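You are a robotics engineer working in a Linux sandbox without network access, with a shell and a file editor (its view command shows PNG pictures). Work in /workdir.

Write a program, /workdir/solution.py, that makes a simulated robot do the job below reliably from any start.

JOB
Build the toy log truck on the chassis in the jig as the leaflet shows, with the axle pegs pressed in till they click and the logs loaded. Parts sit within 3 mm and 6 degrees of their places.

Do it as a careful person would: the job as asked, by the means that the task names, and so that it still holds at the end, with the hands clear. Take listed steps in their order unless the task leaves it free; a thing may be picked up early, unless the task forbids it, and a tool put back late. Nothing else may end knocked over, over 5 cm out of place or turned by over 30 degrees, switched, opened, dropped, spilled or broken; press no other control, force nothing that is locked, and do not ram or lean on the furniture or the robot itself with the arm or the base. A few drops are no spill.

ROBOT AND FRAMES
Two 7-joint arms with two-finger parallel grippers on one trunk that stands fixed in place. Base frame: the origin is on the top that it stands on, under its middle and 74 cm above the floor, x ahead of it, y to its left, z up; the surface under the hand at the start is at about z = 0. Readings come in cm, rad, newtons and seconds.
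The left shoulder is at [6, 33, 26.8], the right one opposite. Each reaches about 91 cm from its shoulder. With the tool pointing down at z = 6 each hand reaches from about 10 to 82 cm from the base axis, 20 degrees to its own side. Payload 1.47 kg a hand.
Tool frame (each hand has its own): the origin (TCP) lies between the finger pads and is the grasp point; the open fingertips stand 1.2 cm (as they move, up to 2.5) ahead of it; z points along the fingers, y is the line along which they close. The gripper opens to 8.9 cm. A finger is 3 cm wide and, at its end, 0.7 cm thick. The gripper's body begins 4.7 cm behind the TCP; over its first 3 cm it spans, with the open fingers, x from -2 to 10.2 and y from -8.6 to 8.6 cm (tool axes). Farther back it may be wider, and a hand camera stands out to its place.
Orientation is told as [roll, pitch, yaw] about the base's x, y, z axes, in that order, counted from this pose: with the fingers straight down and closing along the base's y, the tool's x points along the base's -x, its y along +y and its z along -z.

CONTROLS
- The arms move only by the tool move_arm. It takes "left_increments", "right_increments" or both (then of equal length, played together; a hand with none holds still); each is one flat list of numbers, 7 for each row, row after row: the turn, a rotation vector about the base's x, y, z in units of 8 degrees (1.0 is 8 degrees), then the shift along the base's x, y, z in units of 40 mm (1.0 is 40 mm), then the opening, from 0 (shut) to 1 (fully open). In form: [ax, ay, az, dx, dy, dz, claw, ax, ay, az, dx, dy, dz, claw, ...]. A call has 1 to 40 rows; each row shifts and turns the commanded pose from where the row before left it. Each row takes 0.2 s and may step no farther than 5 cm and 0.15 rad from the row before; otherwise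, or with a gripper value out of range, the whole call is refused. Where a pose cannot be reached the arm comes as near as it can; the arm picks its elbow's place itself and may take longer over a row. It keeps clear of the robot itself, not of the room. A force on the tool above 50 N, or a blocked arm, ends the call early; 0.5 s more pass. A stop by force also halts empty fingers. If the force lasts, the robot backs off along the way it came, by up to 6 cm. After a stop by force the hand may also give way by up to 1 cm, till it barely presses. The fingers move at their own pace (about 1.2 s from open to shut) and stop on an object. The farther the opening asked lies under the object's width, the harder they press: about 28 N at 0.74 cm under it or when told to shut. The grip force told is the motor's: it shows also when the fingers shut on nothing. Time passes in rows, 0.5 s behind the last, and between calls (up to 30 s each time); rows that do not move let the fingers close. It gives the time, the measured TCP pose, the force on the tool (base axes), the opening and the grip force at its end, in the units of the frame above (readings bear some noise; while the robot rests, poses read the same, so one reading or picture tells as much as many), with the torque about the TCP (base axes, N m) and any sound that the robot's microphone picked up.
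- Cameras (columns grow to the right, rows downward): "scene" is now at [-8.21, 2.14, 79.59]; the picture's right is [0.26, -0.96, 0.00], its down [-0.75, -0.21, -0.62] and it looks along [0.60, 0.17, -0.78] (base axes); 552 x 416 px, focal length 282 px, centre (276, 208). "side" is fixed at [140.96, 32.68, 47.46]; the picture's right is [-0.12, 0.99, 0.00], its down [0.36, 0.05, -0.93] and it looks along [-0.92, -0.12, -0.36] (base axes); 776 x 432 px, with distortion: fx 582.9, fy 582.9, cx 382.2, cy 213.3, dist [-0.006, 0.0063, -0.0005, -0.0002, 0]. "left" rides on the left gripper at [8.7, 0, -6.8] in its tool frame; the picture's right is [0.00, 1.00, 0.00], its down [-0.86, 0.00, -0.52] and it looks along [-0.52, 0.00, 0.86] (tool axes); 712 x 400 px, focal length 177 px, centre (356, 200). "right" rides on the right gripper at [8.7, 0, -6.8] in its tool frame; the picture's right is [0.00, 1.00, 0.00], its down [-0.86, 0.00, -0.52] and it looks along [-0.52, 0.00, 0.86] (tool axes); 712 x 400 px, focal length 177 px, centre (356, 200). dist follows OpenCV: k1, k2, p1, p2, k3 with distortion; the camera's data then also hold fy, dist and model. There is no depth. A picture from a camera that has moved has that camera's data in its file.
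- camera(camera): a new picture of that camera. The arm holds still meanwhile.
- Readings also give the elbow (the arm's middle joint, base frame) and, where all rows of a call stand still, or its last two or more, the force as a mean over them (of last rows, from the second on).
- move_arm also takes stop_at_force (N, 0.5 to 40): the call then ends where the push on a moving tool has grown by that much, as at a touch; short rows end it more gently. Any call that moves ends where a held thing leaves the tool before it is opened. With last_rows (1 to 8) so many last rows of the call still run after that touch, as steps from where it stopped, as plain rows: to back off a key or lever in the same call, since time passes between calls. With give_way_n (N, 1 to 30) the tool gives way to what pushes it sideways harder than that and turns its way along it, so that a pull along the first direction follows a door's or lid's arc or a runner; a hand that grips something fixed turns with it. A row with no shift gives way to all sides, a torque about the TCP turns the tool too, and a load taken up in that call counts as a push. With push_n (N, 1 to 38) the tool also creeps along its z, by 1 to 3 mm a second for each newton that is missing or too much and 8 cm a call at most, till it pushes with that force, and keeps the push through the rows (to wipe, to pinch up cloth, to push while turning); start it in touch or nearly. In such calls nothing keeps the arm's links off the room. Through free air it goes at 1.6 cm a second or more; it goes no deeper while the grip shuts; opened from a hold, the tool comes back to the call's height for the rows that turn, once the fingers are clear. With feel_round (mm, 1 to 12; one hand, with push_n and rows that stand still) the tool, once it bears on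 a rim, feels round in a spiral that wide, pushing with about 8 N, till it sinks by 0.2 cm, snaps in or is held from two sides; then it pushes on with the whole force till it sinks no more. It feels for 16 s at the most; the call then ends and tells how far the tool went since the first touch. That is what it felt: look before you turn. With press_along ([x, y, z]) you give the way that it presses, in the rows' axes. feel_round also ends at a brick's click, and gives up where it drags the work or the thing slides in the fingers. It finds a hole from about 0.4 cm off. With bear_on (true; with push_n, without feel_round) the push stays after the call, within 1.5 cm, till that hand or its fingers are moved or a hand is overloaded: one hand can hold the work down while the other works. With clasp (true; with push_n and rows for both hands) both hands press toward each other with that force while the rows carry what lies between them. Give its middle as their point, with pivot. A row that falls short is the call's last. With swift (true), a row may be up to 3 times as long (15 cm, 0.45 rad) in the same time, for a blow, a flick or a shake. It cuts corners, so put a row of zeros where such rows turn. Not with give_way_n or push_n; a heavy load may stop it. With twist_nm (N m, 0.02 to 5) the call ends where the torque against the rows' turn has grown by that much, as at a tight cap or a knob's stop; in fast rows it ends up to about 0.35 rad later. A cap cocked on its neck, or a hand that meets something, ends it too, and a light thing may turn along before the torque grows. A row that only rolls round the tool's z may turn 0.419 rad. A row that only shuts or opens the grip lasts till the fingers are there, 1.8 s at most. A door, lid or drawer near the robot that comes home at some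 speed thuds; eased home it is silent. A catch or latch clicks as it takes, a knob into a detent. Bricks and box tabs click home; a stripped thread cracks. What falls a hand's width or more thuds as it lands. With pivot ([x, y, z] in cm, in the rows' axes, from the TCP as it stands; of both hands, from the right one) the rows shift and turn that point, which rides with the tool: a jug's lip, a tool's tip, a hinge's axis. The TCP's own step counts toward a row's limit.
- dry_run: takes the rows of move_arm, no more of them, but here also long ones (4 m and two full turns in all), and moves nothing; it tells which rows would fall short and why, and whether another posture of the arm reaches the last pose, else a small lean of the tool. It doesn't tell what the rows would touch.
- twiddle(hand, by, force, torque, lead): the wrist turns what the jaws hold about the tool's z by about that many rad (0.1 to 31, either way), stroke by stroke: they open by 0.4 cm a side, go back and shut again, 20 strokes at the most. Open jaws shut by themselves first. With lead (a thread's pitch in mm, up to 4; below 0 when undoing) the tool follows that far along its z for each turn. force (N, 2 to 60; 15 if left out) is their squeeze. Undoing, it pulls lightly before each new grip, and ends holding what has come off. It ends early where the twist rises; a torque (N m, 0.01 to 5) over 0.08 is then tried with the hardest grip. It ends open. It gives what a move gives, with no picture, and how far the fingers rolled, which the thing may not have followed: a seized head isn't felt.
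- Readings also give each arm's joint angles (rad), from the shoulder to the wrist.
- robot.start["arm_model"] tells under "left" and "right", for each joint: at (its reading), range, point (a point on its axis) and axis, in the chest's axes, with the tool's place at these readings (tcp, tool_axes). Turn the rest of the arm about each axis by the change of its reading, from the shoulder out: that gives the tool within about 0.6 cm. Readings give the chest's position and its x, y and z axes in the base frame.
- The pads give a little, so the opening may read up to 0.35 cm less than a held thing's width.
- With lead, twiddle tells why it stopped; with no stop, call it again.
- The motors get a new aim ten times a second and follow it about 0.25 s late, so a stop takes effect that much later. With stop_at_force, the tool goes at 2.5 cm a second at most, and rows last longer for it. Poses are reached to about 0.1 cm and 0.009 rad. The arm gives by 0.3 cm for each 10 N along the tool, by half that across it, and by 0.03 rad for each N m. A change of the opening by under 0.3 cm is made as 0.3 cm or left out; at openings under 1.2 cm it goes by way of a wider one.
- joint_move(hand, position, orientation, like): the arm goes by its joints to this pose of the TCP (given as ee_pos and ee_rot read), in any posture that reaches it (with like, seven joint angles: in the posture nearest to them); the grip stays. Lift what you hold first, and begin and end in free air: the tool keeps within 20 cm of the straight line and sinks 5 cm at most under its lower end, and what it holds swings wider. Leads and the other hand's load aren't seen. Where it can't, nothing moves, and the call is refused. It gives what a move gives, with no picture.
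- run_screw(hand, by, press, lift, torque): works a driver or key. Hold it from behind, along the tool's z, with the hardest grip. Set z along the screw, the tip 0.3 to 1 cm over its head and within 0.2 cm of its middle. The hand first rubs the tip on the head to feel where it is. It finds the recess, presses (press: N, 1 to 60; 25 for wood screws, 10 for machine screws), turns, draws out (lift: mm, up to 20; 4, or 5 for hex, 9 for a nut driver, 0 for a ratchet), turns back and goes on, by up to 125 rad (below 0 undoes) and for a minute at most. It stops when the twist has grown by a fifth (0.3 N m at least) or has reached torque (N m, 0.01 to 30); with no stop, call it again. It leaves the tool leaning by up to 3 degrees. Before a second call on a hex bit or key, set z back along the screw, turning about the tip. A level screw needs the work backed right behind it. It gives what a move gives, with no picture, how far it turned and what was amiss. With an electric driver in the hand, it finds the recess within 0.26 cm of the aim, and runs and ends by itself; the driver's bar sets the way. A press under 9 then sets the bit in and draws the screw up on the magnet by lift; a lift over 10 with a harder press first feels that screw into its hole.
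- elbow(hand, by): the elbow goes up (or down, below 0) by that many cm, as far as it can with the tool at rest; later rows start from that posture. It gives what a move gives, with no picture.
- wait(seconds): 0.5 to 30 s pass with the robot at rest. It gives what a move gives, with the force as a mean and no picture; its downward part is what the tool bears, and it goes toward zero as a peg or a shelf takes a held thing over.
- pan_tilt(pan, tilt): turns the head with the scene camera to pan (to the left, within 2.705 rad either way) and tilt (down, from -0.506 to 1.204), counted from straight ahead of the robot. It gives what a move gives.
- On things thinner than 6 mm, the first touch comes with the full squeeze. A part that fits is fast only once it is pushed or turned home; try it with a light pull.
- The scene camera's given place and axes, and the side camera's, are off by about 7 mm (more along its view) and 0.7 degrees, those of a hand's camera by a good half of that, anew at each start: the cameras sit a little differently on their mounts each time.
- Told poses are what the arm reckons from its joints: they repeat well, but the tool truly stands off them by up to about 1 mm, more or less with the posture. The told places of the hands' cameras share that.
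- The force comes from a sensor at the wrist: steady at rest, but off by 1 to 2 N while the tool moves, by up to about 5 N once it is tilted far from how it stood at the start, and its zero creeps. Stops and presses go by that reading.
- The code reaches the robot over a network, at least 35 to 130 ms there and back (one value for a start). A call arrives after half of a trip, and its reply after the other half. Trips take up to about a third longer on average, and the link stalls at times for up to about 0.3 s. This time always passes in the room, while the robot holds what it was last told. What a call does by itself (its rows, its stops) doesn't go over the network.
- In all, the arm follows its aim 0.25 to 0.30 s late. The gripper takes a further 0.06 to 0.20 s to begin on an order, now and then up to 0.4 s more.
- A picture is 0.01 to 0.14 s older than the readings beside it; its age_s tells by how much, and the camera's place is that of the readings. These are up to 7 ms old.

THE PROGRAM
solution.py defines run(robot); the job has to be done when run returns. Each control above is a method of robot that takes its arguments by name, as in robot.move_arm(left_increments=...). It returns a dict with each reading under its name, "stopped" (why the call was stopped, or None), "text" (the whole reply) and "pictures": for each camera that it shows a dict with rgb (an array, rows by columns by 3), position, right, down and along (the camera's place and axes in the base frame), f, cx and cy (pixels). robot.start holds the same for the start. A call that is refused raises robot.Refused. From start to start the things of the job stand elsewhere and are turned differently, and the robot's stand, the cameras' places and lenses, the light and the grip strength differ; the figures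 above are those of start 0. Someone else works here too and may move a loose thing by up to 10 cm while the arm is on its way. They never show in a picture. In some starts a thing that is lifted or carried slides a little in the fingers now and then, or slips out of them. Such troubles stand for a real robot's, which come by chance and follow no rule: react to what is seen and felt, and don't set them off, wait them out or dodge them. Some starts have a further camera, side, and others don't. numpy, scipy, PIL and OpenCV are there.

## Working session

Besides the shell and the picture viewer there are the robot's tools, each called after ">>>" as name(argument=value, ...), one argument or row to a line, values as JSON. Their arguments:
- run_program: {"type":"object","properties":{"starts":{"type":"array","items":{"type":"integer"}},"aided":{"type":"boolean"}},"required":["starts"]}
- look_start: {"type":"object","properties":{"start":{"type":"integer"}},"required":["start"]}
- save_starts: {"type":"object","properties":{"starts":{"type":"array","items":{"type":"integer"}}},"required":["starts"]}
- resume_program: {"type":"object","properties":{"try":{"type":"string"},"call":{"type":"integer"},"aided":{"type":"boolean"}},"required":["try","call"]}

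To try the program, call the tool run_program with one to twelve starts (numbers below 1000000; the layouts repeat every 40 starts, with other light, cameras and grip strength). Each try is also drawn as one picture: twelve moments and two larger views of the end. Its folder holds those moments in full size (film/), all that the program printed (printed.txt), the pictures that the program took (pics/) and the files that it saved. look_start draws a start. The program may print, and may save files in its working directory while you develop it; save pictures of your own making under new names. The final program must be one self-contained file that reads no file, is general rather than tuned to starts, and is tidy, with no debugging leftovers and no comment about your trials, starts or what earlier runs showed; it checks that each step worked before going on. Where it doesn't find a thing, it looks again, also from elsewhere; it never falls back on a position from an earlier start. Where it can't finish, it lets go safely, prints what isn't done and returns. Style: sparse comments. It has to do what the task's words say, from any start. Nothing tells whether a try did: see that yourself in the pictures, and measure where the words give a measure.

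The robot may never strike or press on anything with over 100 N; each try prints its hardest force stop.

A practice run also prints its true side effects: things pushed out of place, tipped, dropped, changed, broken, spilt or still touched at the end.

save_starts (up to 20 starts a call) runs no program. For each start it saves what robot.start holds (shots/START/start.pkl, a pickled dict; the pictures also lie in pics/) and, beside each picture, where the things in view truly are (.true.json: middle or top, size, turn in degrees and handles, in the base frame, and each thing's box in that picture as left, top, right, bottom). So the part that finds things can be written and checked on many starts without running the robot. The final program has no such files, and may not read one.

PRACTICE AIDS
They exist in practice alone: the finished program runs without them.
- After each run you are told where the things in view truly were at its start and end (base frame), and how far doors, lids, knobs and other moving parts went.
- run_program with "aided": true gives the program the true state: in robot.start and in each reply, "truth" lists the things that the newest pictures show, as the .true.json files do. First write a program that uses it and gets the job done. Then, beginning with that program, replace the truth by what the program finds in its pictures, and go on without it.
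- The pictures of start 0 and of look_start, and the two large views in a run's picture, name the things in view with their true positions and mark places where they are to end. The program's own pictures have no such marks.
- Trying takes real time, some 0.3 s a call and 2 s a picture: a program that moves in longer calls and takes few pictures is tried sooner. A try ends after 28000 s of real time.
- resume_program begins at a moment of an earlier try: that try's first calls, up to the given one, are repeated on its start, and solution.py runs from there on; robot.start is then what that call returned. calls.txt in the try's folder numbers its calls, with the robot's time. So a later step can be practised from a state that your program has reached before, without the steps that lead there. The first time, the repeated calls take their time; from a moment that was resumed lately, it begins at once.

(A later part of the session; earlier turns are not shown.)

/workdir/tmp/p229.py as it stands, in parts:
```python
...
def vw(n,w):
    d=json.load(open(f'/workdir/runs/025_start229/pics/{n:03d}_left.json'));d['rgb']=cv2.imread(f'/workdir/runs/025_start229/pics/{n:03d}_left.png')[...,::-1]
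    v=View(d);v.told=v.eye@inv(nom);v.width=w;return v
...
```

View /workdir/runs/050_start288/film.png

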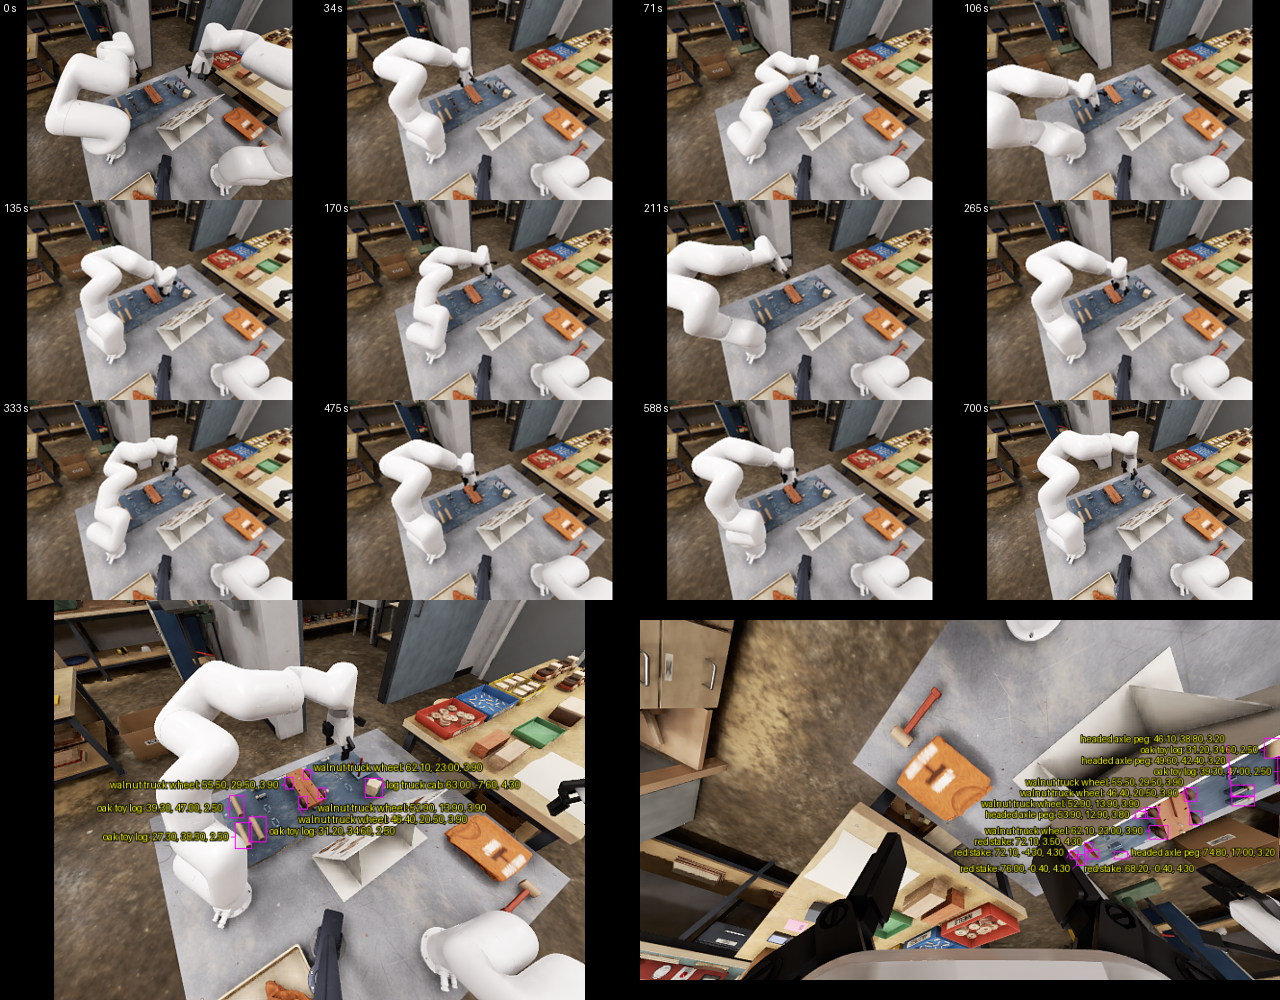

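```bash
cd /workdir && wc -l dev/*.py && cat dev/h_job.py
```

```text
    87 dev/a_geom.py
   139 dev/b_model.py
   217 dev/c_vision.py
   147 dev/d_find.py
   155 dev/e_arm.py
    34 dev/exp0.py
   174 dev/f_plan.py
   304 dev/g_cell.py
   147 dev/g_stand.py
   579 dev/h_job.py
    45 dev/kin0.py
    59 dev/z_cab.py
    58 dev/z_debug.py
    74 dev/z_drop.py
    72 dev/z_exp.py
    71 dev/z_logdrop.py
    68 dev/z_pegs.py
    68 dev/z_pegs0.py
    78 dev/z_pegs1.py
    74 dev/z_work.py
  2650 total


# ---------------------------------------------------------------- handling parts

# How far before its release a part can first touch something, the push (N) that seats it, and how far short it may end.
LEAD = {'wheel': 0.5, 'peg': 2.1, 'cab': 1.4, 'stake': 1.15, 'log': 2.4}
PUSH = {'wheel': 3, 'peg': 7, 'cab': 7, 'stake': 7, 'log': 2}
SHORT = {'wheel': 0.27, 'peg': 0.65, 'cab': 0.27, 'stake': 0.27, 'log': 0.9}
# A peg is let go once it is through the wheel, which then guides it as it is pressed home from behind.
PEG_STANDS_OUT = 1.3
# The y of the bare strip of board between the holders of the wheels and those of the logs.
FENCED = 22.7
SPOTS_AT_HAND = [(0, -11.5), (0, 11.5), (-15, -10), (-15, 10), (-8, -11.5), (-8, 11.5), (8, 11.2), (-15, 20),
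                 (11.3, 10.5), (-16, -18)]
SPOTS_ASIDE = [(-15.5, 0), (-14.5, -29.5), (9, -29.5), (-16, -11.5), (-16, 11.5)]
Plan = collections.namedtuple('Plan', 'cost approach grip width pinch room end options')


def standing_out(T, goal):
    """How far a peg whose tip is in its hole has still to go."""
    x, y, tip = apply(inv(goal) @ T, -3.4 * Z)
    return tip + 3.4 if np.hypot(x, y) < 0.7 and angle(T[:3, 2], goal[:3, 2]) < 35 and -3.9 < tip < 0.2 else np.inf


def release_poses(kind, goal):
    if kind == 'log':
        return [(shifted(goal, h * Z), 3 * h) for h in (0.1, 0.4, 0.7, 1.0, 1.3, 1.6)]
    return [(shifted(goal, PEG_STANDS_OUT * goal[:3, 2]) if kind == 'peg' else goal, 0)]


def aims(kind, goal):
    """Shifts of the aim to try one after another."""
    if kind in ('wheel', 'log'):
        return [np.copysign(0.03, goal[1, 3]) * n * Y for n in (0.7, 2.7, -1.3, 0.7, 4.7, -3.3, 1.7, -0.3, -5)]
    # A peg that comes a little high only lifts the wheel, while one that comes low jams in it.
    axis, first, centre = (Y, Z, 0.12 * Z) if kind == 'peg' else (Z, -Y, 0)
    rings = (0, [0]), (0.13, (0, 180, 60, 240, 120, 300)), (0.26, range(0, 1080, 108))
    return [centre + radius * about(axis, turn) @ first for radius, turns in rings for turn in turns]


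def resting_poses(kind, spot):
    """Poses in which a part can be left on a spot of the board, with their costs."""
    if kind == 'cab':
        faces = (np.eye(3), 0), (about(Y, -90), 8), (about(X, 90), 8), (about(X, -90), 8)
        turns = [(about(Z, yaw) @ face, cost + (yaw % 180 != 0)) for face, cost in faces for yaw in range(0, 360, 45)]
    else:
        yaws = {'stake': range(0, 360, 30), 'peg': range(0, 360, 45)}.get(kind, range(0, 180, 45))
        turns = [(about(Z, yaw) @ about(Y, 90), 0) for yaw in yaws] + [(np.eye(3), 0)] * (kind == 'wheel')
    options = []
    for turn, cost in turns:
        points = part_points(kind) @ turn.T
        low, high = points.min(0), points.max(0)
        options.append((pose([*spot - (low + high)[:2] / 2, BOARD - low[2]], turn), cost))
    return options


def lies(kind, T):
    """Whether a round part is down on the board, so that it can't fall over."""
    return kind != 'cab' and T[2, 3] < BOARD + 1.2


class Hand(Cell):
    """Takes parts and puts them in."""

    def __init__(self, robot):
        super().__init__(robot)
        self.gripped, self.doubt, self.dice = None, 0.0, np.random.default_rng(0)

    def station(self, part, options, room, lying=None):
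        held, widths, _, _ = grips(part.kind)
        return Station(self.arm, part.kind, options, held, widths, self.obstacles(part), room, lying)

    def plan(self, part, options, room=ROOM_TO_TAKE):
        """The best way to move a part to one of some poses. With room to turn, the shutting fingers turn it first."""
        held, widths, pinches, costs = grips(part.kind)
        pivot = pose(apply(part.pose, PINCHES[part.kind][0][0]))
        starts = [(pivot @ pose(turn=about(Z, turn)) @ inv(pivot) @ part.pose, abs(turn) / 10 + 4 * (room == LEAST_ROOM))
                  for turn in ((-30, -15, 15, 30) if room == ROOM_TO_TURN else (0,))]
        taking, leaving = self.station(part, starts, room, part.pose), self.station(part, options, ROOM_TO_LEAVE)
        found = cheapest([taking, leaving], costs + self.doubt * self.dice.random(len(costs)))
        if found:
            cost, g, (first, last) = found
            approach = inv(part.pose) @ taking.poses[first] @ held[g]
            return Plan(cost, approach, held[g], widths[g], pinches[g], room, leaving.poses[last], options)

    def replan(self, options):
        """The best of some poses for the held part, as it now sits in the fingers."""
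        station = Station(self.arm, self.load.kind, options, inv(self.held)[None], np.array([self.arm.width]),
                          self.obstacles(), ROOM_TO_LEAVE)
        found = cheapest([station], np.zeros(1))
        if not found:
            raise Setback(f'the {self.load.kind} sits badly in the fingers')
        return station.poses[found[2][0]]

    def plan_to_leave(self, part, stops):
        """As `plan`, for a move that need not be exact."""
        lifted = [(shifted(T, 0.6 * Z), cost + 2.4) for T, cost in stops if lies(part.kind, T)]
        rooms = ROOM_TO_TAKE, ROOM_TO_TURN if part.kind == 'cab' else LEAST_ROOM
        plans = [self.plan(part, stops + lifted, room) for room in rooms if stops]
        return min(filter(None, plans), key=lambda plan: plan.cost, default=None)

    def rests(self, part, spots):
        """The resting poses on some spots in which a part is clear of everything."""
        room = Room([s for s in self.obstacles(part) if PAINTS[s[3]] != 'board'])
        gaps = [(T, cost, room.gaps(apply(T, part_points(part.kind)), 2.5, False).min())
                for spot in spots for T, cost in resting_poses(part.kind, spot)]
        return [(T, cost + 2.5 - gap) for T, cost, gap in gaps if gap > 0.7]

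    def detour(self, part, options):
        """The best move to a stop, on the board or in a holder, from which the part gets on more easily."""
        kind, costs = part.kind, grips(part.kind)[3]
        holders = [(T, 0) for T in HOLDERS.get(kind, []) if kind in ('wheel', 'stake') and not self.taken(kind, T)]
        places = holders + self.rests(part, SPOTS_AT_HAND)
        stands = [(T, 5) for T, _ in places if kind != 'cab' and not lies(kind, T)]
        direct, onward = (self.station(part, ends, ROOM_TO_LEAVE) for ends in (options, options + stands))
        stops, least = [], np.inf
        for T, cost in places:
            stations = [self.station(part, [(T, 0)], ROOM_TO_TAKE), onward if lies(kind, T) else direct]
            found = cheapest(stations, costs, 400, least + 4 if lies(kind, T) else np.inf)
            if found:
                stops.append((T, cost + 2 * found[0] + 3))
                least = min(least, found[0]) if lies(kind, T) else least
        return self.plan_to_leave(part, stops)

    def take(self, part, plan):
        arm, kind, start = self.arm, part.kind, part.pose
        arm.opening = min(plan.width + plan.room, FULL_WIDTH)
        tool = start @ plan.approach
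        self.travel(shifted(tool, 4.5 * way_out(tool)))
        view = self.look()
        seen, support = self.see(part, start, [view], belief(0.15, 3))
        self.note('pick', part, seen, start, support, view)
        if support < 0.42 or not near(kind, seen, start, 0.4, 7):
            part.lose()
            raise Setback(f'the {kind} is not where it was')
        if part.astray or kind == 'log':
            start = self.see(part, start, [view], belief(0.06, 1) if part.astray else belief((0.01, 0.01, 0.2), 0.2, start))[0]
        tool = start @ plan.approach
        if not self.go([shifted(tool, 2 * way_out(tool)), tool], touch=10) and norm((arm.pose - tool)[:3, 3]) > 0.25:
            arm.bumps.append(tool[:3, 3])
            raise Setback(f'the fingers met something at the {kind}')
        arm.settle(tool, 0.1, 1)
        if norm((arm.pose - tool)[:3, 3]) > 0.5:
            raise Setback(f'the hand does not get to the {kind}')
        arm.grip(plan.width - 0.9)
        self.width, self.askew = plan.width, 2.8 * (plan.room == ROOM_TO_TURN)
        if not self.holding():
            part.lose()
            raise Setback(f'the fingers did not get hold of the {kind}')
        # The pads centre the part between them and leave it as it lay in their plane.
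        self.held = nudged(np.eye(4), offset(inv(arm.pose) @ tool, np.eye(4)) * (1, 0, 1, 0, 1, 0)) @ inv(plan.grip)
        self.load, self.pinch, part.step = part, plan.pinch, None
        if self.askew:
            view, turn = self.look(), offset(arm.pose @ self.held, start)
            fits = [self.see(part, nudged(start, share * turn), [view], belief((0.6, 0.6, 0.15), (3, 3, 6)), (8, 5, 3, 1.5))
                    for share in (0, 0.33, 0.67, 1)]
            self.held = inv(view.tool) @ max(fits, key=lambda fit: fit[1])[0]
            for T, support in fits: self.note('askew', part, T, start, support, view)
        self.gripped = self.held

    def way_off(self, part):
        """The shifts that free a part from where it was taken."""
        for kind, goal in STEPS:
            if kind == part.kind == 'peg' and np.isfinite(standing_out(part.pose, goal)):
                return [(4.2 - standing_out(part.pose, goal)) * goal[:3, 2]]
        if part.kind == 'log' and part.middle[1] > FENCED:
            # A log that fell near the board's end could roll off the bench, so it is drawn in low first.
            shifts = [1.4 * Z - s * Y for s in np.linspace(0, part.middle[1] - FENCED, 12)]
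            path = np.array([shifted(self.arm.target, shift) for shift in shifts])
            groups = [(apply(self.held, part_points('log')), 0.4), *hand_points(self.width)]
            if Room(self.obstacles()).spare(groups, path) >= 0 and np.isfinite(awkwardness(self.arm, path)).all():
                return [shifts[0], shifts[-1]]
        return [(LEAD[part.kind] + 1.0) * Z]

    def check_load(self):
        """Looks how the part sits in the fingers, and tells whether it has slid there."""
        view, part = self.look(), self.load
        T, up = view.tool @ self.gripped, way_out(view.tool)
        pinch = pose(apply(T, self.pinch), np.column_stack([np.cross(view.tool[:3, 1], up), view.tool[:3, 1], up]))
        shape, scenes = placed(SHAPES[part.kind], inv(pinch) @ T), [(view, JIG + self.scenery(view, part))]
        firm, loose = belief((0.04, 0.05, 0.1), (0.5, 2, 0.5), pinch), belief((0.08, 0.03, 0.5), (0.5, 12, 0.5), pinch)
        best, support = fit(shape, pinch, scenes, firm, (4, 2, 1.5), 1.5, True)
        self.note('held', part, best @ inv(pinch) @ T, T, support, view)
        most = max(support + (0.18 if part.kind == 'wheel' else 0.05), 0.55)
        for drop, pitch in itertools.product((0, 0.5, 1), (0, -10, 10, -22, 22)) if most < 1 else []:
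            guess = pinch @ pose(-drop * Z, about(Y, pitch))
            seen, support = fit(shape, pinch, scenes, loose, (6, 3, 1.5), 1.5, True, guess)
            support -= 0.03 * drop + 0.002 * abs(pitch)
            if support > most:
                best, most = seen, support
        best = best @ inv(pinch) @ T
        self.held = inv(view.tool) @ best
        slid = not near(part.kind, best, T, 0.25, 3.5)
        if slid:
            self.note('SLID', part, best, T, most, view)
            self.gripped = self.held
        return slid

    def creep(self, tool, back, unloaded, limit):
        """Pushes on in short steps till the pose, a click or the force limit, and tells what is left.

        On a level way the hand keeps in line; going down it follows what guides it sideways.
        """
        arm, eased = self.arm, 0
        for _ in range(30):
            error, force = offset(tool, arm.pose)[:3], arm.force - unloaded
            left, push = -error @ back, force @ back
            guided = back[2] > 0.5 and norm(force[:2]) > 2.5 and eased < 6
            self.note('creep', self.load, arm.pose, tool, push, None)
            if left < 0.05 or push > limit and not guided or arm.clicked:
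                break
            aside = 0.03 * (force - push * back) * guided if back[2] > 0.5 else 0.7 * (error + left * back)
            step = 0 if push > limit else 0.15 if push > limit - 5 else 0.25
            eased += push > limit
            self.go([shifted(arm.target, np.clip(aside, -0.15, 0.15) - step * back)])
        return left

    def put(self, part, end, options):
        """Carries the held part over and seats it, trying round the aim where it does not go in."""
        arm, kind, lead = self.arm, part.kind, LEAD[part.kind]
        back, in_view = (end[:3, 2], lead + 2.5) if kind == 'peg' else (Z, lead + 1.3)
        apart = {'wheel': 0.8, 'log': -0.1}.get(kind, 0) * np.sign(round(end[1, 3], 1)) * Y
        self.travel(shifted(end, in_view * back + apart) @ inv(self.held), self.way_off(part))
        clear, tries = lead + 0.25, aims(kind, end)
        for _ in range(len(tries)):
            if self.check_load():
                end, tries = self.replan(options), aims(kind, end)
                self.travel(shifted(end, in_view * back + apart) @ inv(self.held))
                self.check_load()
            tool = shifted(end, tries.pop(0) + apart * (kind == 'log')) @ inv(self.held)
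            before = shifted(tool, clear * back)
            self.go([before])
            arm.settle(before, 0.2 if kind == 'log' else np.where(np.abs(back) > 0.5, 0.2, 0.06))
            unloaded, beyond = arm.force, 0.15 * (kind not in ('peg', 'log'))
            self.go([shifted(arm.target, -(clear + beyond) * back)], 0.25, touch=min(PUSH[kind] + 2, 5))
            left = self.creep(shifted(tool, -2 * beyond * back), back, unloaded, PUSH[kind]) - 2 * beyond
            self.note('insert', part, arm.pose @ self.held, end, left, None)
            if left < SHORT[kind]:
                return self.let_go(arm.pose @ self.held)
            if kind == 'peg' and left < lead - 0.4:
                return self.work_in(tool, back, unloaded)
            self.go([shifted(tool, in_view * back)], 0.5)
        raise Setback(f'the {kind} does not go in')

    def work_in(self, tool, back, unloaded):
        """Lifts the head of a peg that binds in its wheel till it goes on; drawn out, it could drag the wheel along."""
        arm = self.arm
        for rise in 0.15 * np.arange(6):
            if rise:
                self.go([shifted(arm.target, 0.15 * Z)])
            left = self.creep(shifted(tool, rise * Z), back, unloaded, PUSH['peg'])
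            self.note('worked', self.load, arm.pose, tool, left, None)
            if left < SHORT['peg']:
                break
        if rise and left > 0.25:
< truncated lines 277-296 >
...0.15 * out)])
                return True
            if left < 0.5:
                break
            self.go([shifted(tool, (left - 0.25) * out)])
        return False

    def press(self, part, goal):
        """Presses a started peg home with the side of the shut fingers."""
        arm, out = self.arm, goal[:3, 2]
        tool = pose(goal[:3, 3] + 2.6 * out + (finger_reach(0) - 1.3) * Z, hand_axes(-90))
        behind = shifted(tool, 3.4 * out)
        above = shifted(behind, 4 * Z)
        arm.grip(0)
        if norm((above - arm.target)[:3, 3]) > 8:
            self.travel(above)
        self.go(arm.between(arm.target, above) + [behind], touch=10)
        part.locked = norm((arm.pose - behind)[:3, 3]) < 0.5 and self.push_home(tool, out)
        self.note('pressed', part, arm.pose, tool, part.locked, None)
        self.go([shifted(arm.pose, 0.6 * out)], 0.5)
        self.go([shifted(arm.target, 0.5 * out + 5 * Z)])
        arm.grip(4.0)
        if not part.locked:
            part.lose()
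            self.jolted = True
            raise Setback('the peg did not click')

    def confirm(self, parts):
        views = [self.look()]
        for part in parts:
            if not self.is_there(part, views):
                part.lose()
                raise Setback(f'the {part.kind} does not sit as it should')

    def start_peg(self, peg, plan, goal):
        """Brings a peg through its wheel, and looks whether both are ready for the press."""
        self.take(peg, plan)
        left, out = standing_out(peg.pose, plan.end), goal[:3, 2]
        if left < LEAD['peg']:
            tool, unloaded = shifted(plan.end, aims('peg', goal)[0]) @ inv(self.held), self.arm.force
            self.go([shifted(tool, (left + 0.1) * out)], 0.5)
            self.work_in(tool, out, unloaded)
        else:
            self.put(peg, plan.end, plan.options)
        peg.pose = shifted(goal, (peg.pose - goal)[:3, 3] @ out * out)
        wheels = [part for part in self.parts if part.kind == 'wheel' and part.step is not None]
        self.confirm([min(wheels, key=lambda wheel: norm((wheel.pose - goal)[:3, 3])), peg])

    def seat(self, part, plan, goal):
        """Puts a part in at a goal, presses it home if it is a peg, and looks whether it sits there."""
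        if part.kind == 'peg':
            if plan:
                self.start_peg(part, plan, goal)
            self.press(part, goal)
        else:
            self.take(part, plan)
            self.put(part, plan.end, plan.options)
        part.pose = goal
        self.confirm([part])

    def park(self, part, plan):
        if not plan:
            self.shove(part)
            raise Setback(f'the {part.kind} could not be taken where it lay')
        for T in HOLDERS.get(part.kind, []):
            if near(part.kind, plan.end, T, 0.1, 1):
                return self.seat(part, plan._replace(options=[(T, 0)]), T)
        self.take(part, plan)
        end = self.replan(plan.options) if self.askew else plan.end
        self.set_down(end @ inv(self.held), self.way_off(part))
        views = self.look_at(part.middle) or [self.look()]
        part.pose, support = self.see(part, part.pose, views, belief(0.4, 5), (8, 4, 2, 1.5))
        self.note('aside', part, part.pose, end, support, None)
        if support < 0.62:
            part.lose()
            raise Setback(f'the {part.kind} did not stay where it was put')

    def pushes(self, part):
        """Clear level shifts after which a part can be gripped, as (heading, length), the best first."""
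        points, others = apply(part.pose, part_points(part.kind)), Room(self.obstacles(part))
        least, found = np.minimum(others.gaps(points), 0) - 0.12, []
        for heading in heading_of(part.pose[:3, 2]) + np.arange(0, 360, 22.5):
            for length in range(1, 10):
                shift = length * about(Z, heading) @ X
                if (others.gaps(points + shift) < least).any() or part.middle[0] + shift[0] > BENCH_EDGE - 5:
                    break
                grip = length % 3 == 0 and cheapest([self.station(part, [(shifted(part.pose, shift), 0)], ROOM_TO_TAKE)],
                                                    grips(part.kind)[3], 100)
                if grip:
                    found.append((grip[0] + 0.3 * length + self.doubt * self.dice.random(), heading, length))
        return [push[1:] for push in sorted(found)]

    def stroke(self, part, heading, length):
        """The first and last pose of the shut fingers for a push, if there is room for it."""
        way, hand = about(Z, heading) @ X, hand_points(0)
        others, own = Room(self.obstacles(part)), Room(placed(SHAPES[part.kind], part.pose))
        floor, strokes = apply(part.pose, part_points(part.kind))[:, 2].min(), []
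        for turn, lean, roll, side in itertools.product(range(0, 360, 90), (0, 20, -20, 40, -40), (0, 20, -20, 35, -35),
                                                        0.7 * np.arange(-3, 4)):
            tool = pose(turn=hand_axes(heading + turn, lean) @ about(X, roll))
            tips = apply(tool, hand[0][0])
            low = tips[tips[:, 2] < tips[:, 2].min() + 1]
            place = np.r_[(part.middle - low.mean(0) + side * np.cross(Z, way))[:2], floor + 0.25 - low[:, 2].min()]
            if awkwardness(self.arm, shifted(tool, place)) < 20 and own.gaps(tips + place, 1, False).min() < -0.3:
                while own.gaps(tips + place, 1, False).min() < 0.35:
                    place -= 0.2 * way
                ends = np.array([shifted(tool, place + s * way) for s in (0, length + 0.5)])
                strokes.append((awkwardness(self.arm, ends).sum() + 2 * side ** 2 + 2 * (turn % 180 == 0), ends))
        for cost, ends in sorted(strokes, key=lambda stroke: stroke[0]):
            path = [shifted(ends[0], s * way) for s in np.linspace(0, length + 0.5, length + 2)]
            if cost < 40 and others.spare(hand, path + [shifted(T, h * Z) for T in ends for h in (2, 4)], 0) >= 0:
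                return ends

    def shove(self, part):
        """Pushes a hemmed-in part out into the open."""
        arm = self.arm
        for heading, length in self.pushes(part) if part.astray else []:
            ends = self.stroke(part, heading, length)
            if ends is not None:
                self.note('shove', part, ends[1], ends[0], heading, None)
                arm.opening = 0
                self.travel(shifted(ends[0], 4 * Z))
                arm.grip(0)
                if self.go([ends[0]], touch=6):
                    self.go([ends[1]], touch=6)
                part.pose = shifted(part.pose, (arm.pose - ends[0])[:3, 3] * (1, 1, 0))
                self.go([shifted(arm.pose, -0.4 * about(Z, heading) @ X + h * Z) for h in (0, 5)])
                part.lose()
                return

    def put_aside(self, other, part, options):
        """Moves a part to where it leaves room for another one's move."""
        lying = other.pose
        plans = [self.plan_to_leave(other, self.rests(other, [spot])) for spot in SPOTS_ASIDE
                 if norm(other.middle[:2] - spot) > 2]
        best, least = None, np.inf
        for plan in sorted(filter(None, plans), key=lambda plan: plan.cost):
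            if plan.cost < least:
                other.pose = plan.end
                after = self.plan(part, options)
                other.pose, cost = lying, plan.cost + (after.cost if after else 99)
                if cost < least:
                    best, least = plan, cost
        self.park(other, best)

    def set_down(self, tool, way_off=(0,)):
        self.travel(shifted(tool, 1.5 * Z), way_off)
        self.go([shifted(tool, -0.3 * Z)], 0.3, touch=4)
        self.let_go(self.arm.pose @ self.held)

    def unload(self):
        """Lays down whatever is in the hand, as it is held, on a free spot of the board."""
        part, tool = self.load, self.arm.target
        points = apply(tool @ self.held, part_points(part.kind))
        lowest = min(points[:, 2].min(), apply(tool, hand_points(self.width)[0][0])[:, 2].min())
        room = Room(self.part_solids())
        spot = max(SPOTS_AT_HAND[:2], key=lambda spot: room.gaps(np.array([[*spot, 3.0]]), 5.0, False)[0])
        self.set_down(shifted(tool, [*spot - points.mean(0)[:2], BOARD - lowest]))
        part.lose()


# ---------------------------------------------------------------- the job

ATTEMPTS = 6
# Costs of a plan: one that is taken at once, and one above which things are rather moved first.
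EASY, AWKWARD = 6, 14


class Job(Hand):
    def __init__(self, robot):
        super().__init__(robot)
        self.stand, self.pans = Stand(robot), itertools.cycle((0.2, 0.6, -0.2))
        self.pictures = [robot.start['pictures'][name] for name in ('scene', 'left', 'right')]

    def missing(self):
        done = {part.step for part in self.parts}
        return [step for step in range(len(STEPS)) if step not in done]

    def in_the_way(self, part, goal, within):
        kind = part.kind
        shapes = [placed(SHAPES[kind], T) for T in (part.pose, goal, shifted(goal, 5 * goal[:3, 2] * (kind == 'peg')))]
        room = Room(sum(shapes, []))
        return [other for other in self.parts if other is not part and other.astray
                and room.gaps(apply(other.pose, part_points(other.kind)), within, False).min() < within]

    def prepare(self, part, goal, options):
        """A plan to put a part in, after moving its neighbours or itself where that makes it easier."""
        plan = self.plan(part, options)
        for other in self.in_the_way(part, goal, 7.0):
            if not plan or plan.cost > AWKWARD:
                self.put_aside(other, part, options)
                plan = self.plan(part, options)
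        for _ in range(3):
            detour = (not plan or plan.cost > AWKWARD) and self.detour(part, options)
            if not detour or plan and 2 * plan.cost < detour.cost:
                break
            self.park(part, detour)
            plan = self.plan(part, options)
        if not plan:
            self.shove(part)
            raise Setback(f'the {part.kind} could not be put in from where it lay')
        return plan

    def choose(self, kind, goal, options):
        """The nearest part of a kind that is easy to put in, else the nearest one."""
        spare = sorted((p for p in self.parts if p.kind == kind and p.step is None and p.pose is not None),
                       key=lambda p: norm((p.pose - goal)[:3, 3]))
        if not spare:
            raise Setback(f'no {kind} is to be found')
        for part in spare if len(spare) > 1 and norm((spare[0].pose - goal)[:3, 3]) > 3.6 else []:
            plan = self.plan(part, options)
            if plan and plan.cost < (EASY if kind == 'log' else AWKWARD):
                return part
        return min(spare, key=lambda p: kind == 'wheel' and abs(p.pose[2, 2]) > 0.7 and p.pose[2, 3] < DECK)

    def do(self, step):
        kind, goal = STEPS[step]
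        options = release_poses(kind, goal)
        part = self.choose(kind, goal, options)
        for other in self.in_the_way(part, goal, 3.0):
            self.put_aside(other, part, options)
        started = kind == 'peg' and standing_out(part.pose, goal) < PEG_STANDS_OUT + 0.35
        self.seat(part, None if started else self.prepare(part, goal, options), goal)
        part.step = step

    def clear_hand(self):
        arm = self.arm
        if self.load and self.holding():
            self.unload()
        if self.load:
            self.load.lose()
        self.load = None
        if arm.squeeze > 5:
            arm.grip(arm.width + ROOM_TO_LEAVE)
        if arm.pose[2, 3] < 15:
            arm.move([shifted(arm.target, 3 * way_out(arm.target))], 1.0)
            arm.move([arm.raised(arm.target, 16)])
        if arm.cramped(arm.pose):
            arm.park()
        arm.opening = FULL_WIDTH

    def take_stock(self, views):
        """Checks that every part is where it is thought to be, and finds those that are not."""
        for part in self.parts:
            if part.pose is not None and not self.is_there(part, views):
                part.lose()
        for part in self.parts:
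            if part.pose is None and part.searches < 3 and self.find(part, views) and part.kind != 'peg':
                for step in self.missing():
                    if STEPS[step][0] == part.kind and near(part.kind, part.pose, STEPS[step][1], PLAY[part.kind], 6):
                        part.pose, part.step = STEPS[step][1], step

    def fresh_pictures(self):
        """Pictures of the bench with the arm out of the way, and the head turned elsewhere each time."""
        self.arm.park()
        self.robot.pan_tilt(pan=next(self.pans), tilt=0.9)
        return [self.robot.camera(camera=name)['pictures'][name] for name in ('scene', 'left')]

    def find_board(self):
        """The jig's rough pose, once the other arm and the leaflet's stand are out of the way."""
        if not self.stand.aloft:
            self.stand.arm.park()
            pictures, self.pictures = self.pictures or self.fresh_pictures(), None
            jig = rough_jig(pictures)
            if not self.stand.covers_board(pictures[0], jig):
                return jig
            self.arm.park()
            self.stand.lift()
        return rough_jig(self.fresh_pictures())

    def build(self):
        """Works through the steps, and takes stock after each setback and at the end."""
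        setbacks, sure = {}, False
        while not sure or self.missing():
            step = (self.missing() + [len(STEPS)])[0]
            try:
                if not sure:
                    self.clear_hand()
                    self.take_stock(self.overview() if self.surveyed else self.survey(self.find_board()))
                    sure = True
                else:
                    self.doubt = 0.7 * setbacks.get(step, 0)
                    self.do(step)
                    sure = bool(self.missing())
            except (Setback, self.robot.Refused) as trouble:
                print(f'Setback: {trouble}')
                self.note('SETBACK ' + str(trouble), None, None, None, 0, None)
                sure, setbacks[step] = False, setbacks.get(step, 0) + 1
                if setbacks[step] >= ATTEMPTS:
                    return

    def finish(self):
        for _ in range(2):
            try:
                self.clear_hand()
                self.arm.move([self.arm.raised(self.arm.target, 25)])
                if self.stand.aloft:
                    self.arm.park()
                    self.stand.put_back(placed(JIG + self.part_solids(), self.jig))
                break
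            except (Setback, self.robot.Refused) as trouble:
                print(f'Setback: {trouble}')
        missing = [STEPS[step][0] for step in self.missing()]
        print('Not in place: ' + ', '.join(f'{missing.count(kind)} x {kind}' for kind in SHAPES if kind in missing)
              if missing else 'The truck is built.')
```

```bash
cd /workdir && sed -n 268,300p dev/h_job.py; ls runs/050_start288/pics | tr '\n' ' ' | sed 's/_left.json//g' | cut -c1-3000; cat tmp/m262.py
```

```text
        """Pushes against a peg's head, easing off where it binds, and tells whether it clicked."""
        arm, unloaded = self.arm, self.arm.force
        started = shifted(tool, (PEG_STANDS_OUT + 0.1) * out)
        self.go([started], 0.3, touch=5)
        for limit in (15, 17, 19, 20) if self.creep(started, out, unloaded, 8) < 0.3 else ():
            left = self.creep(shifted(tool, -0.6 * out), out, unloaded, limit)
            if arm.clicked:
                self.go([shifted(arm.target, -0.15 * out)])
                return True
            if left < 0.5:
                break
            self.go([shifted(tool, (left - 0.25) * out)])
        return False

    def press(self, part, goal):
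        """Presses a started peg home with the side of the shut fingers."""
        arm, out = self.arm, goal[:3, 2]
        tool = pose(goal[:3, 3] + 2.6 * out + (finger_reach(0) - 1.3) * Z, hand_axes(-90))
        behind = shifted(tool, 3.4 * out)
        above = shifted(behind, 4 * Z)
        arm.grip(0)
        if norm((above - arm.target)[:3, 3]) > 8:
            self.travel(above)
        self.go(arm.between(arm.target, above) + [behind], touch=10)
        part.locked = norm((arm.pose - behind)[:3, 3]) < 0.5 and self.push_home(tool, out)
        self.note('pressed', part, arm.pose, tool, part.locked, None)
        self.go([shifted(arm.pose, 0.6 * out)], 0.5)
        self.go([shifted(arm.target, 0.5 * out + 5 * Z)])
        arm.grip(4.0)
        if not part.locked:
            part.lose()
            self.jolted = True
            raise Setback('the peg did not click')
000 000_left.png 000_right.json 000_right.png 000_scene.json 000_scene.png 000_side.json 000_side.png 006 006_left.png 009 009_left.png 015 015_left.png 019 019_left.png 022 022_left.png 024 024_left.png 028 028_left.png 031 031_left.png 035 035_left.png 039 039_left.png 045 045_left.png 054 054_left.png 057 057_left.png 064 064_left.png 073 073_left.png 077 077_left.png 084 084_left.png 094 094_left.png 098 098_left.png 104 104_left.png 112 112_left.png 119 119_left.png 126 126_left.png 129 129_left.png 138 138_left.png 142 142_left.png 149 149_left.png 160 160_left.png 175 175_left.png 178 178_left.png 182 182_left.png 187 187_left.png 190 190_left.png 193 193_left.png 196 196_left.png 198 198_left.png 202 202_left.png 204 204_left.png 207 207_left.png 210 210_left.png 212 212_left.png 215 215_left.png 218 218_left.png 230 230_left.png 244 244_left.png 248 248_left.png 251 251_left.png 253 253_left.png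 255 255_left.png 259 259_left.png 262 262_left.png 264 264_left.png 266 266_left.png 268 268_left.png 271 271_left.png 274 274_left.png 276 276_left.png 279 279_left.png 282 282_left.png 285 285_left.png 287 287_left.png 291 291_left.png 294 294_left.png 296 296_left.png 299 299_left.png 311 311_left.png 325 325_left.png 328 328_left.png 331 331_left.png 336 336_left.png 339 339_left.png 342 342_left.png 344 344_left.png 347 347_left.png 349 349_left.png 351 351_left.png 355 355_left.png 358 358_left.png 368 368_left.png 382 382_left.png 385 385_left.png 388 388_left.png 391 391_left.png 393 393_left.png 396 396_left.png 398 398_left.png 401 401_left.png 403 403_left.png 405 405_left.png 409 409_left.png 412 412_left.png 426 426_left.png 428 428_left.png 430 430_left.png 434 434_left.png 449 449_left.png 453 453_left.png 458 458_left.png 460 460_left.png 462 462_left.png 465 465_left.png 467 467_left.png 470 470_left.png 473 473_left.png 475 475_left.png 478 478_left.png 481 481_left.png 497 497_left.png 
import glob, json, cv2, numpy as np, sys
run='/workdir/runs/048_start262'
calls=[l.split() for l in open(run+'/calls.txt')]
cams=[c for c in calls if c[3]=='camera']
pics=[p for p in sorted(glob.glob(run+'/pics/*_left.png')) if not p.split('/')[-1].startswith('000')]
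R=np.array([[1,-1,0],[1,1,0],[0,0,2**.5]])/2**.5
ims=[]
for c,p in zip(cams,pics):
    d=json.load(open(p.replace('.png','.json')));q=(np.array(d['position'])-(54.05,21.5,0))@R
    if int(c[0])>440 and q[2]<18.5:
        print(c[0],c[1],p[-12:-9],q.round(1),(np.array(d['along'])@R).round(2),(np.array(d['right'])@R).round(2))
        im=cv2.imread(p)[60:,150:560];cv2.putText(im:=im.copy(),f'{c[0]}',(5,20),0,.7,(0,255,255),2);ims.append(im)
ims=ims[-6:]
while len(ims)%3: ims.append(ims[0]*0)
cv2.imwrite('/workdir/tmp/m262.png',np.vstack([np.hstack(ims[i:i+3]) for i in range(0,len(ims),3)]))
print(' | '.join(f'{c[0]} {c[1]} {c[3][:3]}' for c in calls[-52:]))
```

```bash
cd /workdir && cat dev/g_cell.py
```

```text
# ---------------------------------------------------------------- the bench as the robot knows it

# The leaflet stands behind the board.
BEHIND = box('table', (-45, -22), (-24, 24), (0, 24))
# Places (TCP, heading, lean) from which the hand camera takes in the board.
OVERVIEW = [((2, 4, 27), -90, 25), ((3, 0, 17), -15, 25), ((2, -4, 15), -80, -12),
            ((4, 2, 16), -165, 0), ((0, -12, 18), -90, 35)]
ELSEWHERE = [(12, -28), (-10, -32), (16, 0), (10, 30), (-12, 34), (0, -50), (0, 50)]
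TALLEST = 7.0


def layer(height):
    return box('table', (-99, 99), (-99, 99), (0, height))


def faint(kind, T):
    """Whether it is a log on the truck, where it stands out little from the wood round it."""
    return kind == 'log' and T[2, 3] > DECK


class Part:
    def __init__(self, kind, T):
        self.kind, self.pose = kind, T
        self.step, self.lost_at, self.locked, self.searches = None, None, False, 0

    @property
    def middle(self):
        return apply(self.pose, skin(self.kind)[2])

    @property
    def astray(self):
        """Whether it lies neither in a holder nor on the truck."""
        return self.pose is not None and self.step is None and not in_holder(self.kind, self.pose)

    def lose(self):
        if self.pose is not None:
            self.lost_at, self.pose, self.step = self.middle, None, None


class Cell:
    """The arm, its camera, and where the jig and the parts are."""

    def __init__(self, robot):
        self.robot = robot
        self.arm = Arm(robot, 'left')
        self.parts = [Part(kind, T) for kind, places in HOLDERS.items() for T in places] + [Part('cab', None)]
        self.jig, self.surveyed, self.jolted, self.white = np.eye(4), False, False, 255.0
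        self.load, self.held, self.pinch, self.width, self.askew = None, None, None, 0.0, 0.0

    def part_solids(self, without=None):
        return [s for p in self.parts if p.pose is not None and p is not without and p is not self.load
                for s in placed(SHAPES[p.kind], p.pose)]

    def taken(self, kind, T):
        """Whether a known part of that kind lies there."""
        middle = apply(T, skin(kind)[2])[None]
        return any(near(kind, p.pose, T, 1, 20) or Room(placed(SHAPES[kind], p.pose)).gaps(middle)[0] < 0
                   for p in self.parts if p.kind == kind and p.pose is not None)

    def obstacles(self, without=None):
        return JIG + BEHIND + self.part_solids(without)

    def scenery(self, view, without=None):
        """All that a view should show besides the jig and one part."""
        solids = self.part_solids(without) + placed(gripper(view.width), view.tool)
        if self.load and self.load is not without:
            solids += placed(SHAPES[self.load.kind], view.tool @ self.held)
        return solids

    def snap(self):
        view = View(self.robot.camera(camera=self.arm.hand)['pictures'][self.arm.hand])
        view.told, view.width = self.arm.told, self.arm.width
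        return self.locate_view(view, self.jig)

    def locate_view(self, view, jig):
        view.tool = inv(jig) @ view.told
        view.eye, view.white = view.tool @ self.arm.camera, self.white
        return view

    def fit_jig(self, view, prior, reaches):
        return fit(LANDMARKS, np.eye(4), [(view, FITTINGS + self.scenery(view))], prior, reaches, spacing=3.5)

    def look(self):
        """Takes a picture and trims the arm's frame by what it shows of the jig."""
        view = self.snap()
        error, view.support = self.fit_jig(view, belief(0.04, 0.07), (2, 1.5))
        self.arm.frame = self.jig @ error
        return self.locate_view(view, self.arm.frame)

    def see(self, part, T, views, prior, reaches=(4, 2, 1.5)):
        scenes = [(view, JIG + self.scenery(view, part)) for view in views]
        return fit(SHAPES[part.kind], T, scenes, prior, reaches, 1.5, faint(part.kind, T))

    def calibrate(self, views):
        """Finds the jig's pose and the camera's seat on the hand from several views."""
        arm, seat = self.arm, self.arm.camera
        self.surveyed = self.jolted = False
        for reaches in ((8, 4, 2), (2, 1.5)):
            sights = []
            for view in views:
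                error, view.support = self.fit_jig(self.locate_view(view, self.jig), belief(1, 2), reaches)
                if view.support > 0.3:
                    sights.append((view.told, inv(view.eye) @ error))
            if len(sights) < 3:
                raise Setback('the jig does not look as it should')

            def misfit(x):
                jig, camera = nudged(self.jig, x[:6]), nudged(seat, x[6:])
                errors = [offset(told @ camera @ seen, jig) / np.repeat([0.03, 0.002], 3) for told, seen in sights]
                return np.concatenate(errors + [x[6:] / np.repeat([0.6, 0.012], 3)])
            best = least_squares(misfit, np.zeros(12), loss='soft_l1', f_scale=2.0, x_scale='jac')
            self.note('misfit', None, None, None, np.median(np.abs(best.fun)), None)
            if np.median(np.abs(best.fun)) > 3:
                raise Setback('the views of the jig disagree')
            self.jig, arm.camera = nudged(self.jig, best.x[:6]), nudged(seat, best.x[6:])
        arm.frame, self.surveyed = self.jig, True
        return [self.locate_view(view, self.jig) for view in views]

    def survey(self, rough):
        """Finds the jig from close by, given its rough pose."""
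        arm = self.arm
        self.jig = arm.frame = rough
        place, heading, lean = OVERVIEW[0]
        arm.swing(pose(place + 6 * Z, hand_axes(heading, lean)))
        self.travel(pose(place, hand_axes(heading, lean)))
        view = self.snap()
        self.white = view.white = white_level(view)
        error, support = self.fit_jig(view, belief(2, 3), (14, 8, 4, 2))
        if support < 0.3:
            raise Setback('the jig does not look as it should')
        self.jig = arm.frame = self.jig @ error
        return self.overview()

    def overview(self):
        """Views of the whole board. They fix the jig's pose, at first and again if it may have slid."""
        views = []
        for place, heading, lean in OVERVIEW:
            self.travel(pose(place, hand_axes(heading, lean)))
            views.append(self.look())
        steady = self.surveyed and not self.jolted and np.median([view.support for view in views]) > 0.7
        return views if steady else self.calibrate(views)

    def look_at(self, place):
        """Views of a place from three sides, as far as the arm can get there."""
        arm, views, room = self.arm, [], Room(self.obstacles())
        arm.opening = FULL_WIDTH
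        heading = heading_of(arm.from_shoulder(place))
        turns = [hand_axes(heading, lean) for lean in (0, 20, 35, 50)]
        eyes = [place * (1, 1, 0) + about(Z, heading + side) @ (radius, 0, height)
                for side in range(0, 360, 30) for radius in (6, 11, 17) for height in (20, 26, 34)]
        tools = np.array([pose(eye - turn @ arm.camera[:3, 3], turn) for eye in eyes for turn in turns])
        cameras = tools @ arm.camera
        sights = place - cameras[:, :3, 3]
        right, down, ahead = (sights[:, None] @ cameras[:, :3, :3])[:, 0].T
        costs = awkwardness(arm, tools) / 3 + (norm(sights, axis=1) / 22) ** 2 + (right / ahead) ** 2
        costs[(down > 0.15 * ahead) | (down < -0.8 * ahead) | (arm.strain(tools)[0] > 0.96) | arm.cramped(tools)] = np.inf
        while len(views) < 3 and np.isfinite(costs.min()):
            best = costs.argmin()
            costs[best] = np.inf
            if room.spare(hand_points(FULL_WIDTH) + hand_points(2.0), [shifted(tools[best], -3 * Z)], 0) >= 0:
                self.travel(tools[best])
                views.append(self.look())
                costs += 4 * np.exp(-(angle(sights, sights[best]) / 25) ** 2)
        return views

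    def evidence(self, part, views):
        return [Evidence(view, JIG + self.scenery(view, part), part.kind) for view in views]

    def recognise(self, part, place, views, evidence, hints=()):
        """The best supported pose of a part near a place."""
        kind, room = part.kind, Room(JIG + self.part_solids(part))
        seats = HOLDERS.get(kind, []) + [goal for own, goal in STEPS if own == kind]
        guesses = [T for T in seats if norm(T[:2, 3] - place[:2]) < 4 and not self.taken(kind, T)]
        guesses += [*hints, *likely_poses(evidence, kind, place, room)[:40 if kind == 'cab' else 8]]
        best, most = None, 0.0
        for T in guesses:
            T, support = self.see(part, T, views, belief(1, 15), (10, 8, 5, 3, 1.5) if kind == 'cab' else (5, 3, 1.5))
            support *= np.clip(cover(evidence, kind, T[None])[0] / 0.12, 0, 1)
            seated = any(near(kind, T, seat, 3.6 if kind == 'peg' else 1.2, 25) for seat in seats)
            resting = -0.4 < room.gaps(apply(T, part_points(kind))).min() < 0.7
            support *= not self.taken(kind, T) and (seated or resting)
            if support > most:
                best, most = T, support
            if most > 0.8:
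                break
        return best, most

    def search(self, part, views, xs, ys):
        """Takes a closer look at whatever resembles the part in some views."""
        kind, evidence = part.kind, self.evidence(part, views)
        places = likely_places(evidence, kind, xs, ys, 3) if views else []
        leads = [(*self.recognise(part, place, views, evidence), place) for place in places]
        for T, support, place in sorted(leads, key=lambda lead: -lead[1]):
            place, hints = (apply(T, skin(kind)[2]), [T]) if support > 0.45 else (place, [])
            close = self.look_at(place)
            if len(close) > 1:
                T, support = self.recognise(part, place, close, self.evidence(part, close), hints)
                self.note('found', part, T, np.eye(4), support, close[0])
                if support > 0.62 or support > 0.5 and (kind == 'cab' or faint(kind, T)):
                    part.pose = T
                    return True
        return False

    def find(self, part, views):
        if part.lost_at is not None:
            x, y, _ = part.lost_at
            if self.search(part, self.look_at(part.lost_at), (max(x - 9, -22), x + 9), (y - 9, y + 9)):
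                return True
        if self.search(part, views, (-22, 26), (-42, 42)):
            return True
        for x, y in ELSEWHERE:
            if self.search(part, self.look_at(np.array([x, y, 2.0])), (x - 20, min(x + 20, 26)), (y - 20, y + 20)):
                return True
        part.searches += 1
        return False

    def is_there(self, part, views):
        """Whether the part is where it is thought to be, by these views or else by closer ones."""
        return part.locked or self.bear_out(part, views) or self.bear_out(part, self.look_at(part.middle) or views)

    def bear_out(self, part, views):
        """Whether the views agree with the part's pose, as far as they can show it."""
        solids = placed(SHAPES[part.kind], part.pose)
        if sum(len(Edges(view, solids, JIG + self.scenery(view, part), 1).weight) for view in views) < 15:
            return True
        seen, support = self.see(part, part.pose, views, belief(0.15, 1 if part.kind == 'log' else 3), (3, 2, 1.5))
        self.note('stock' if len(views) > 1 else 'done', part, seen, part.pose, support, views[0])
        enough = 0.34 if faint(part.kind, part.pose) and len(views) > 1 else 0.45
        return support > enough and near(part.kind, seen, part.pose, PLAY[part.kind], 6)

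    def holding(self):
        return self.arm.squeeze > 5 and -0.45 < self.arm.width - self.width < 0.45 + self.askew

    def check_grip(self):
        if self.load and not self.holding():
            part, self.load = self.load, None
            part.pose = self.arm.pose @ self.held
            part.lose()
            raise Setback(f'the {part.kind} slipped out of the fingers')

    def go(self, path, pace=4.0, touch=None):
        """Follows the poses; only with `touch` may the move end early, which it then tells."""
        through = self.arm.move(path, pace, touch)
        self.check_grip()
        if not through and not touch:
            raise Setback('the hand was stopped on its way')
        return through

    def travel(self, target, way_off=(0,)):
        """Goes up, across and down to a pose, high enough to stay clear of everything."""
        arm = self.arm
        *leaving, start = (shifted(arm.target, shift) for shift in way_off)
        room = Room(self.obstacles() + layer(TALLEST))
        widths = {arm.width} if self.load else {arm.width, arm.opening}
        groups = [(points, need + 1.0) for width in widths for points, need in hand_points(round(width, 1))]
        if self.load:
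            groups.insert(0, (apply(self.held, part_points(self.load.kind)), 0.8))
        for height in max(start[2, 3], target[2, 3]) + np.arange(0, 25, 1.5):
            ends = arm.raised(start, height), arm.raised(target, height)
            path = [ends[0]] + [arm.within_reach(T) for T in arm.between(*ends)]
            fine = [T for p, q in zip(path, path[1:]) for T in (p, nudged(p, offset(q, p) / 2))] + path[-1:]
            if room.spare(groups, fine[1:-1], 0.0) >= 0:
                break
        if self.load and all(part.pose is not None for part in self.parts):
            path = self.lowered(fine, groups, start[2, 3], target[2, 3])
        self.go([*leaving, start, *path], 2.6 if self.load else 4.0)
        if arm.crooked(1.4 if self.load else 0.7):
            self.straighten()
        left = (arm.target - target)[:3, 3]
        if norm(left) > 0.01:
            self.go([shifted(target, left * min(0.5 / norm(left), 1)), target])

    def lowered(self, path, groups, first, last):
        """A path between two heights, let down where there is room, so that a part that slips does not fall far."""
        solids = self.obstacles() + layer(BOARD + 2)
        for part in self.parts:
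            if part.astray and part is not self.load:
                # A loose part may have been moved since it was seen.
                solids += turned('table', [(0, 15), (TALLEST, 15)], pose(part.middle * (1, 1, 0)))
        room, places = Room(solids), np.array(path)[:, :3, 3]
        drops = np.zeros(len(path))
        for i, T in enumerate(path):
            floor = first if i == 0 else last if T is path[-1] else min(first, last)
            for drop in np.arange(0.75, T[2, 3] - floor + 0.01, 0.75):
                if room.spare(groups, [shifted(T, -drop * Z)], 0.0) < 0:
                    break
                drops[i] = drop
        drops = (drops + np.maximum(norm(places[:, None] - places, axis=-1) - 2.5, 0)).min(1)
        return [shifted(T, -drop * Z) for T, drop in zip(path, drops)]

    def straighten(self):
        """Brings the elbow back up, since it wanders as the hand goes to and fro."""
        arm = self.arm
        above = shifted(arm.target, Z * np.interp(arm.target[2, 3], (0, 12, 22, 27), (17, 5, 5, 0)))
        if arm.strain(above)[0] < 0.95:
            self.go([above])
            with contextlib.suppress(self.robot.Refused):
                arm.swing(above)
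            self.check_grip()

    def note(self, *args):
        pass
```

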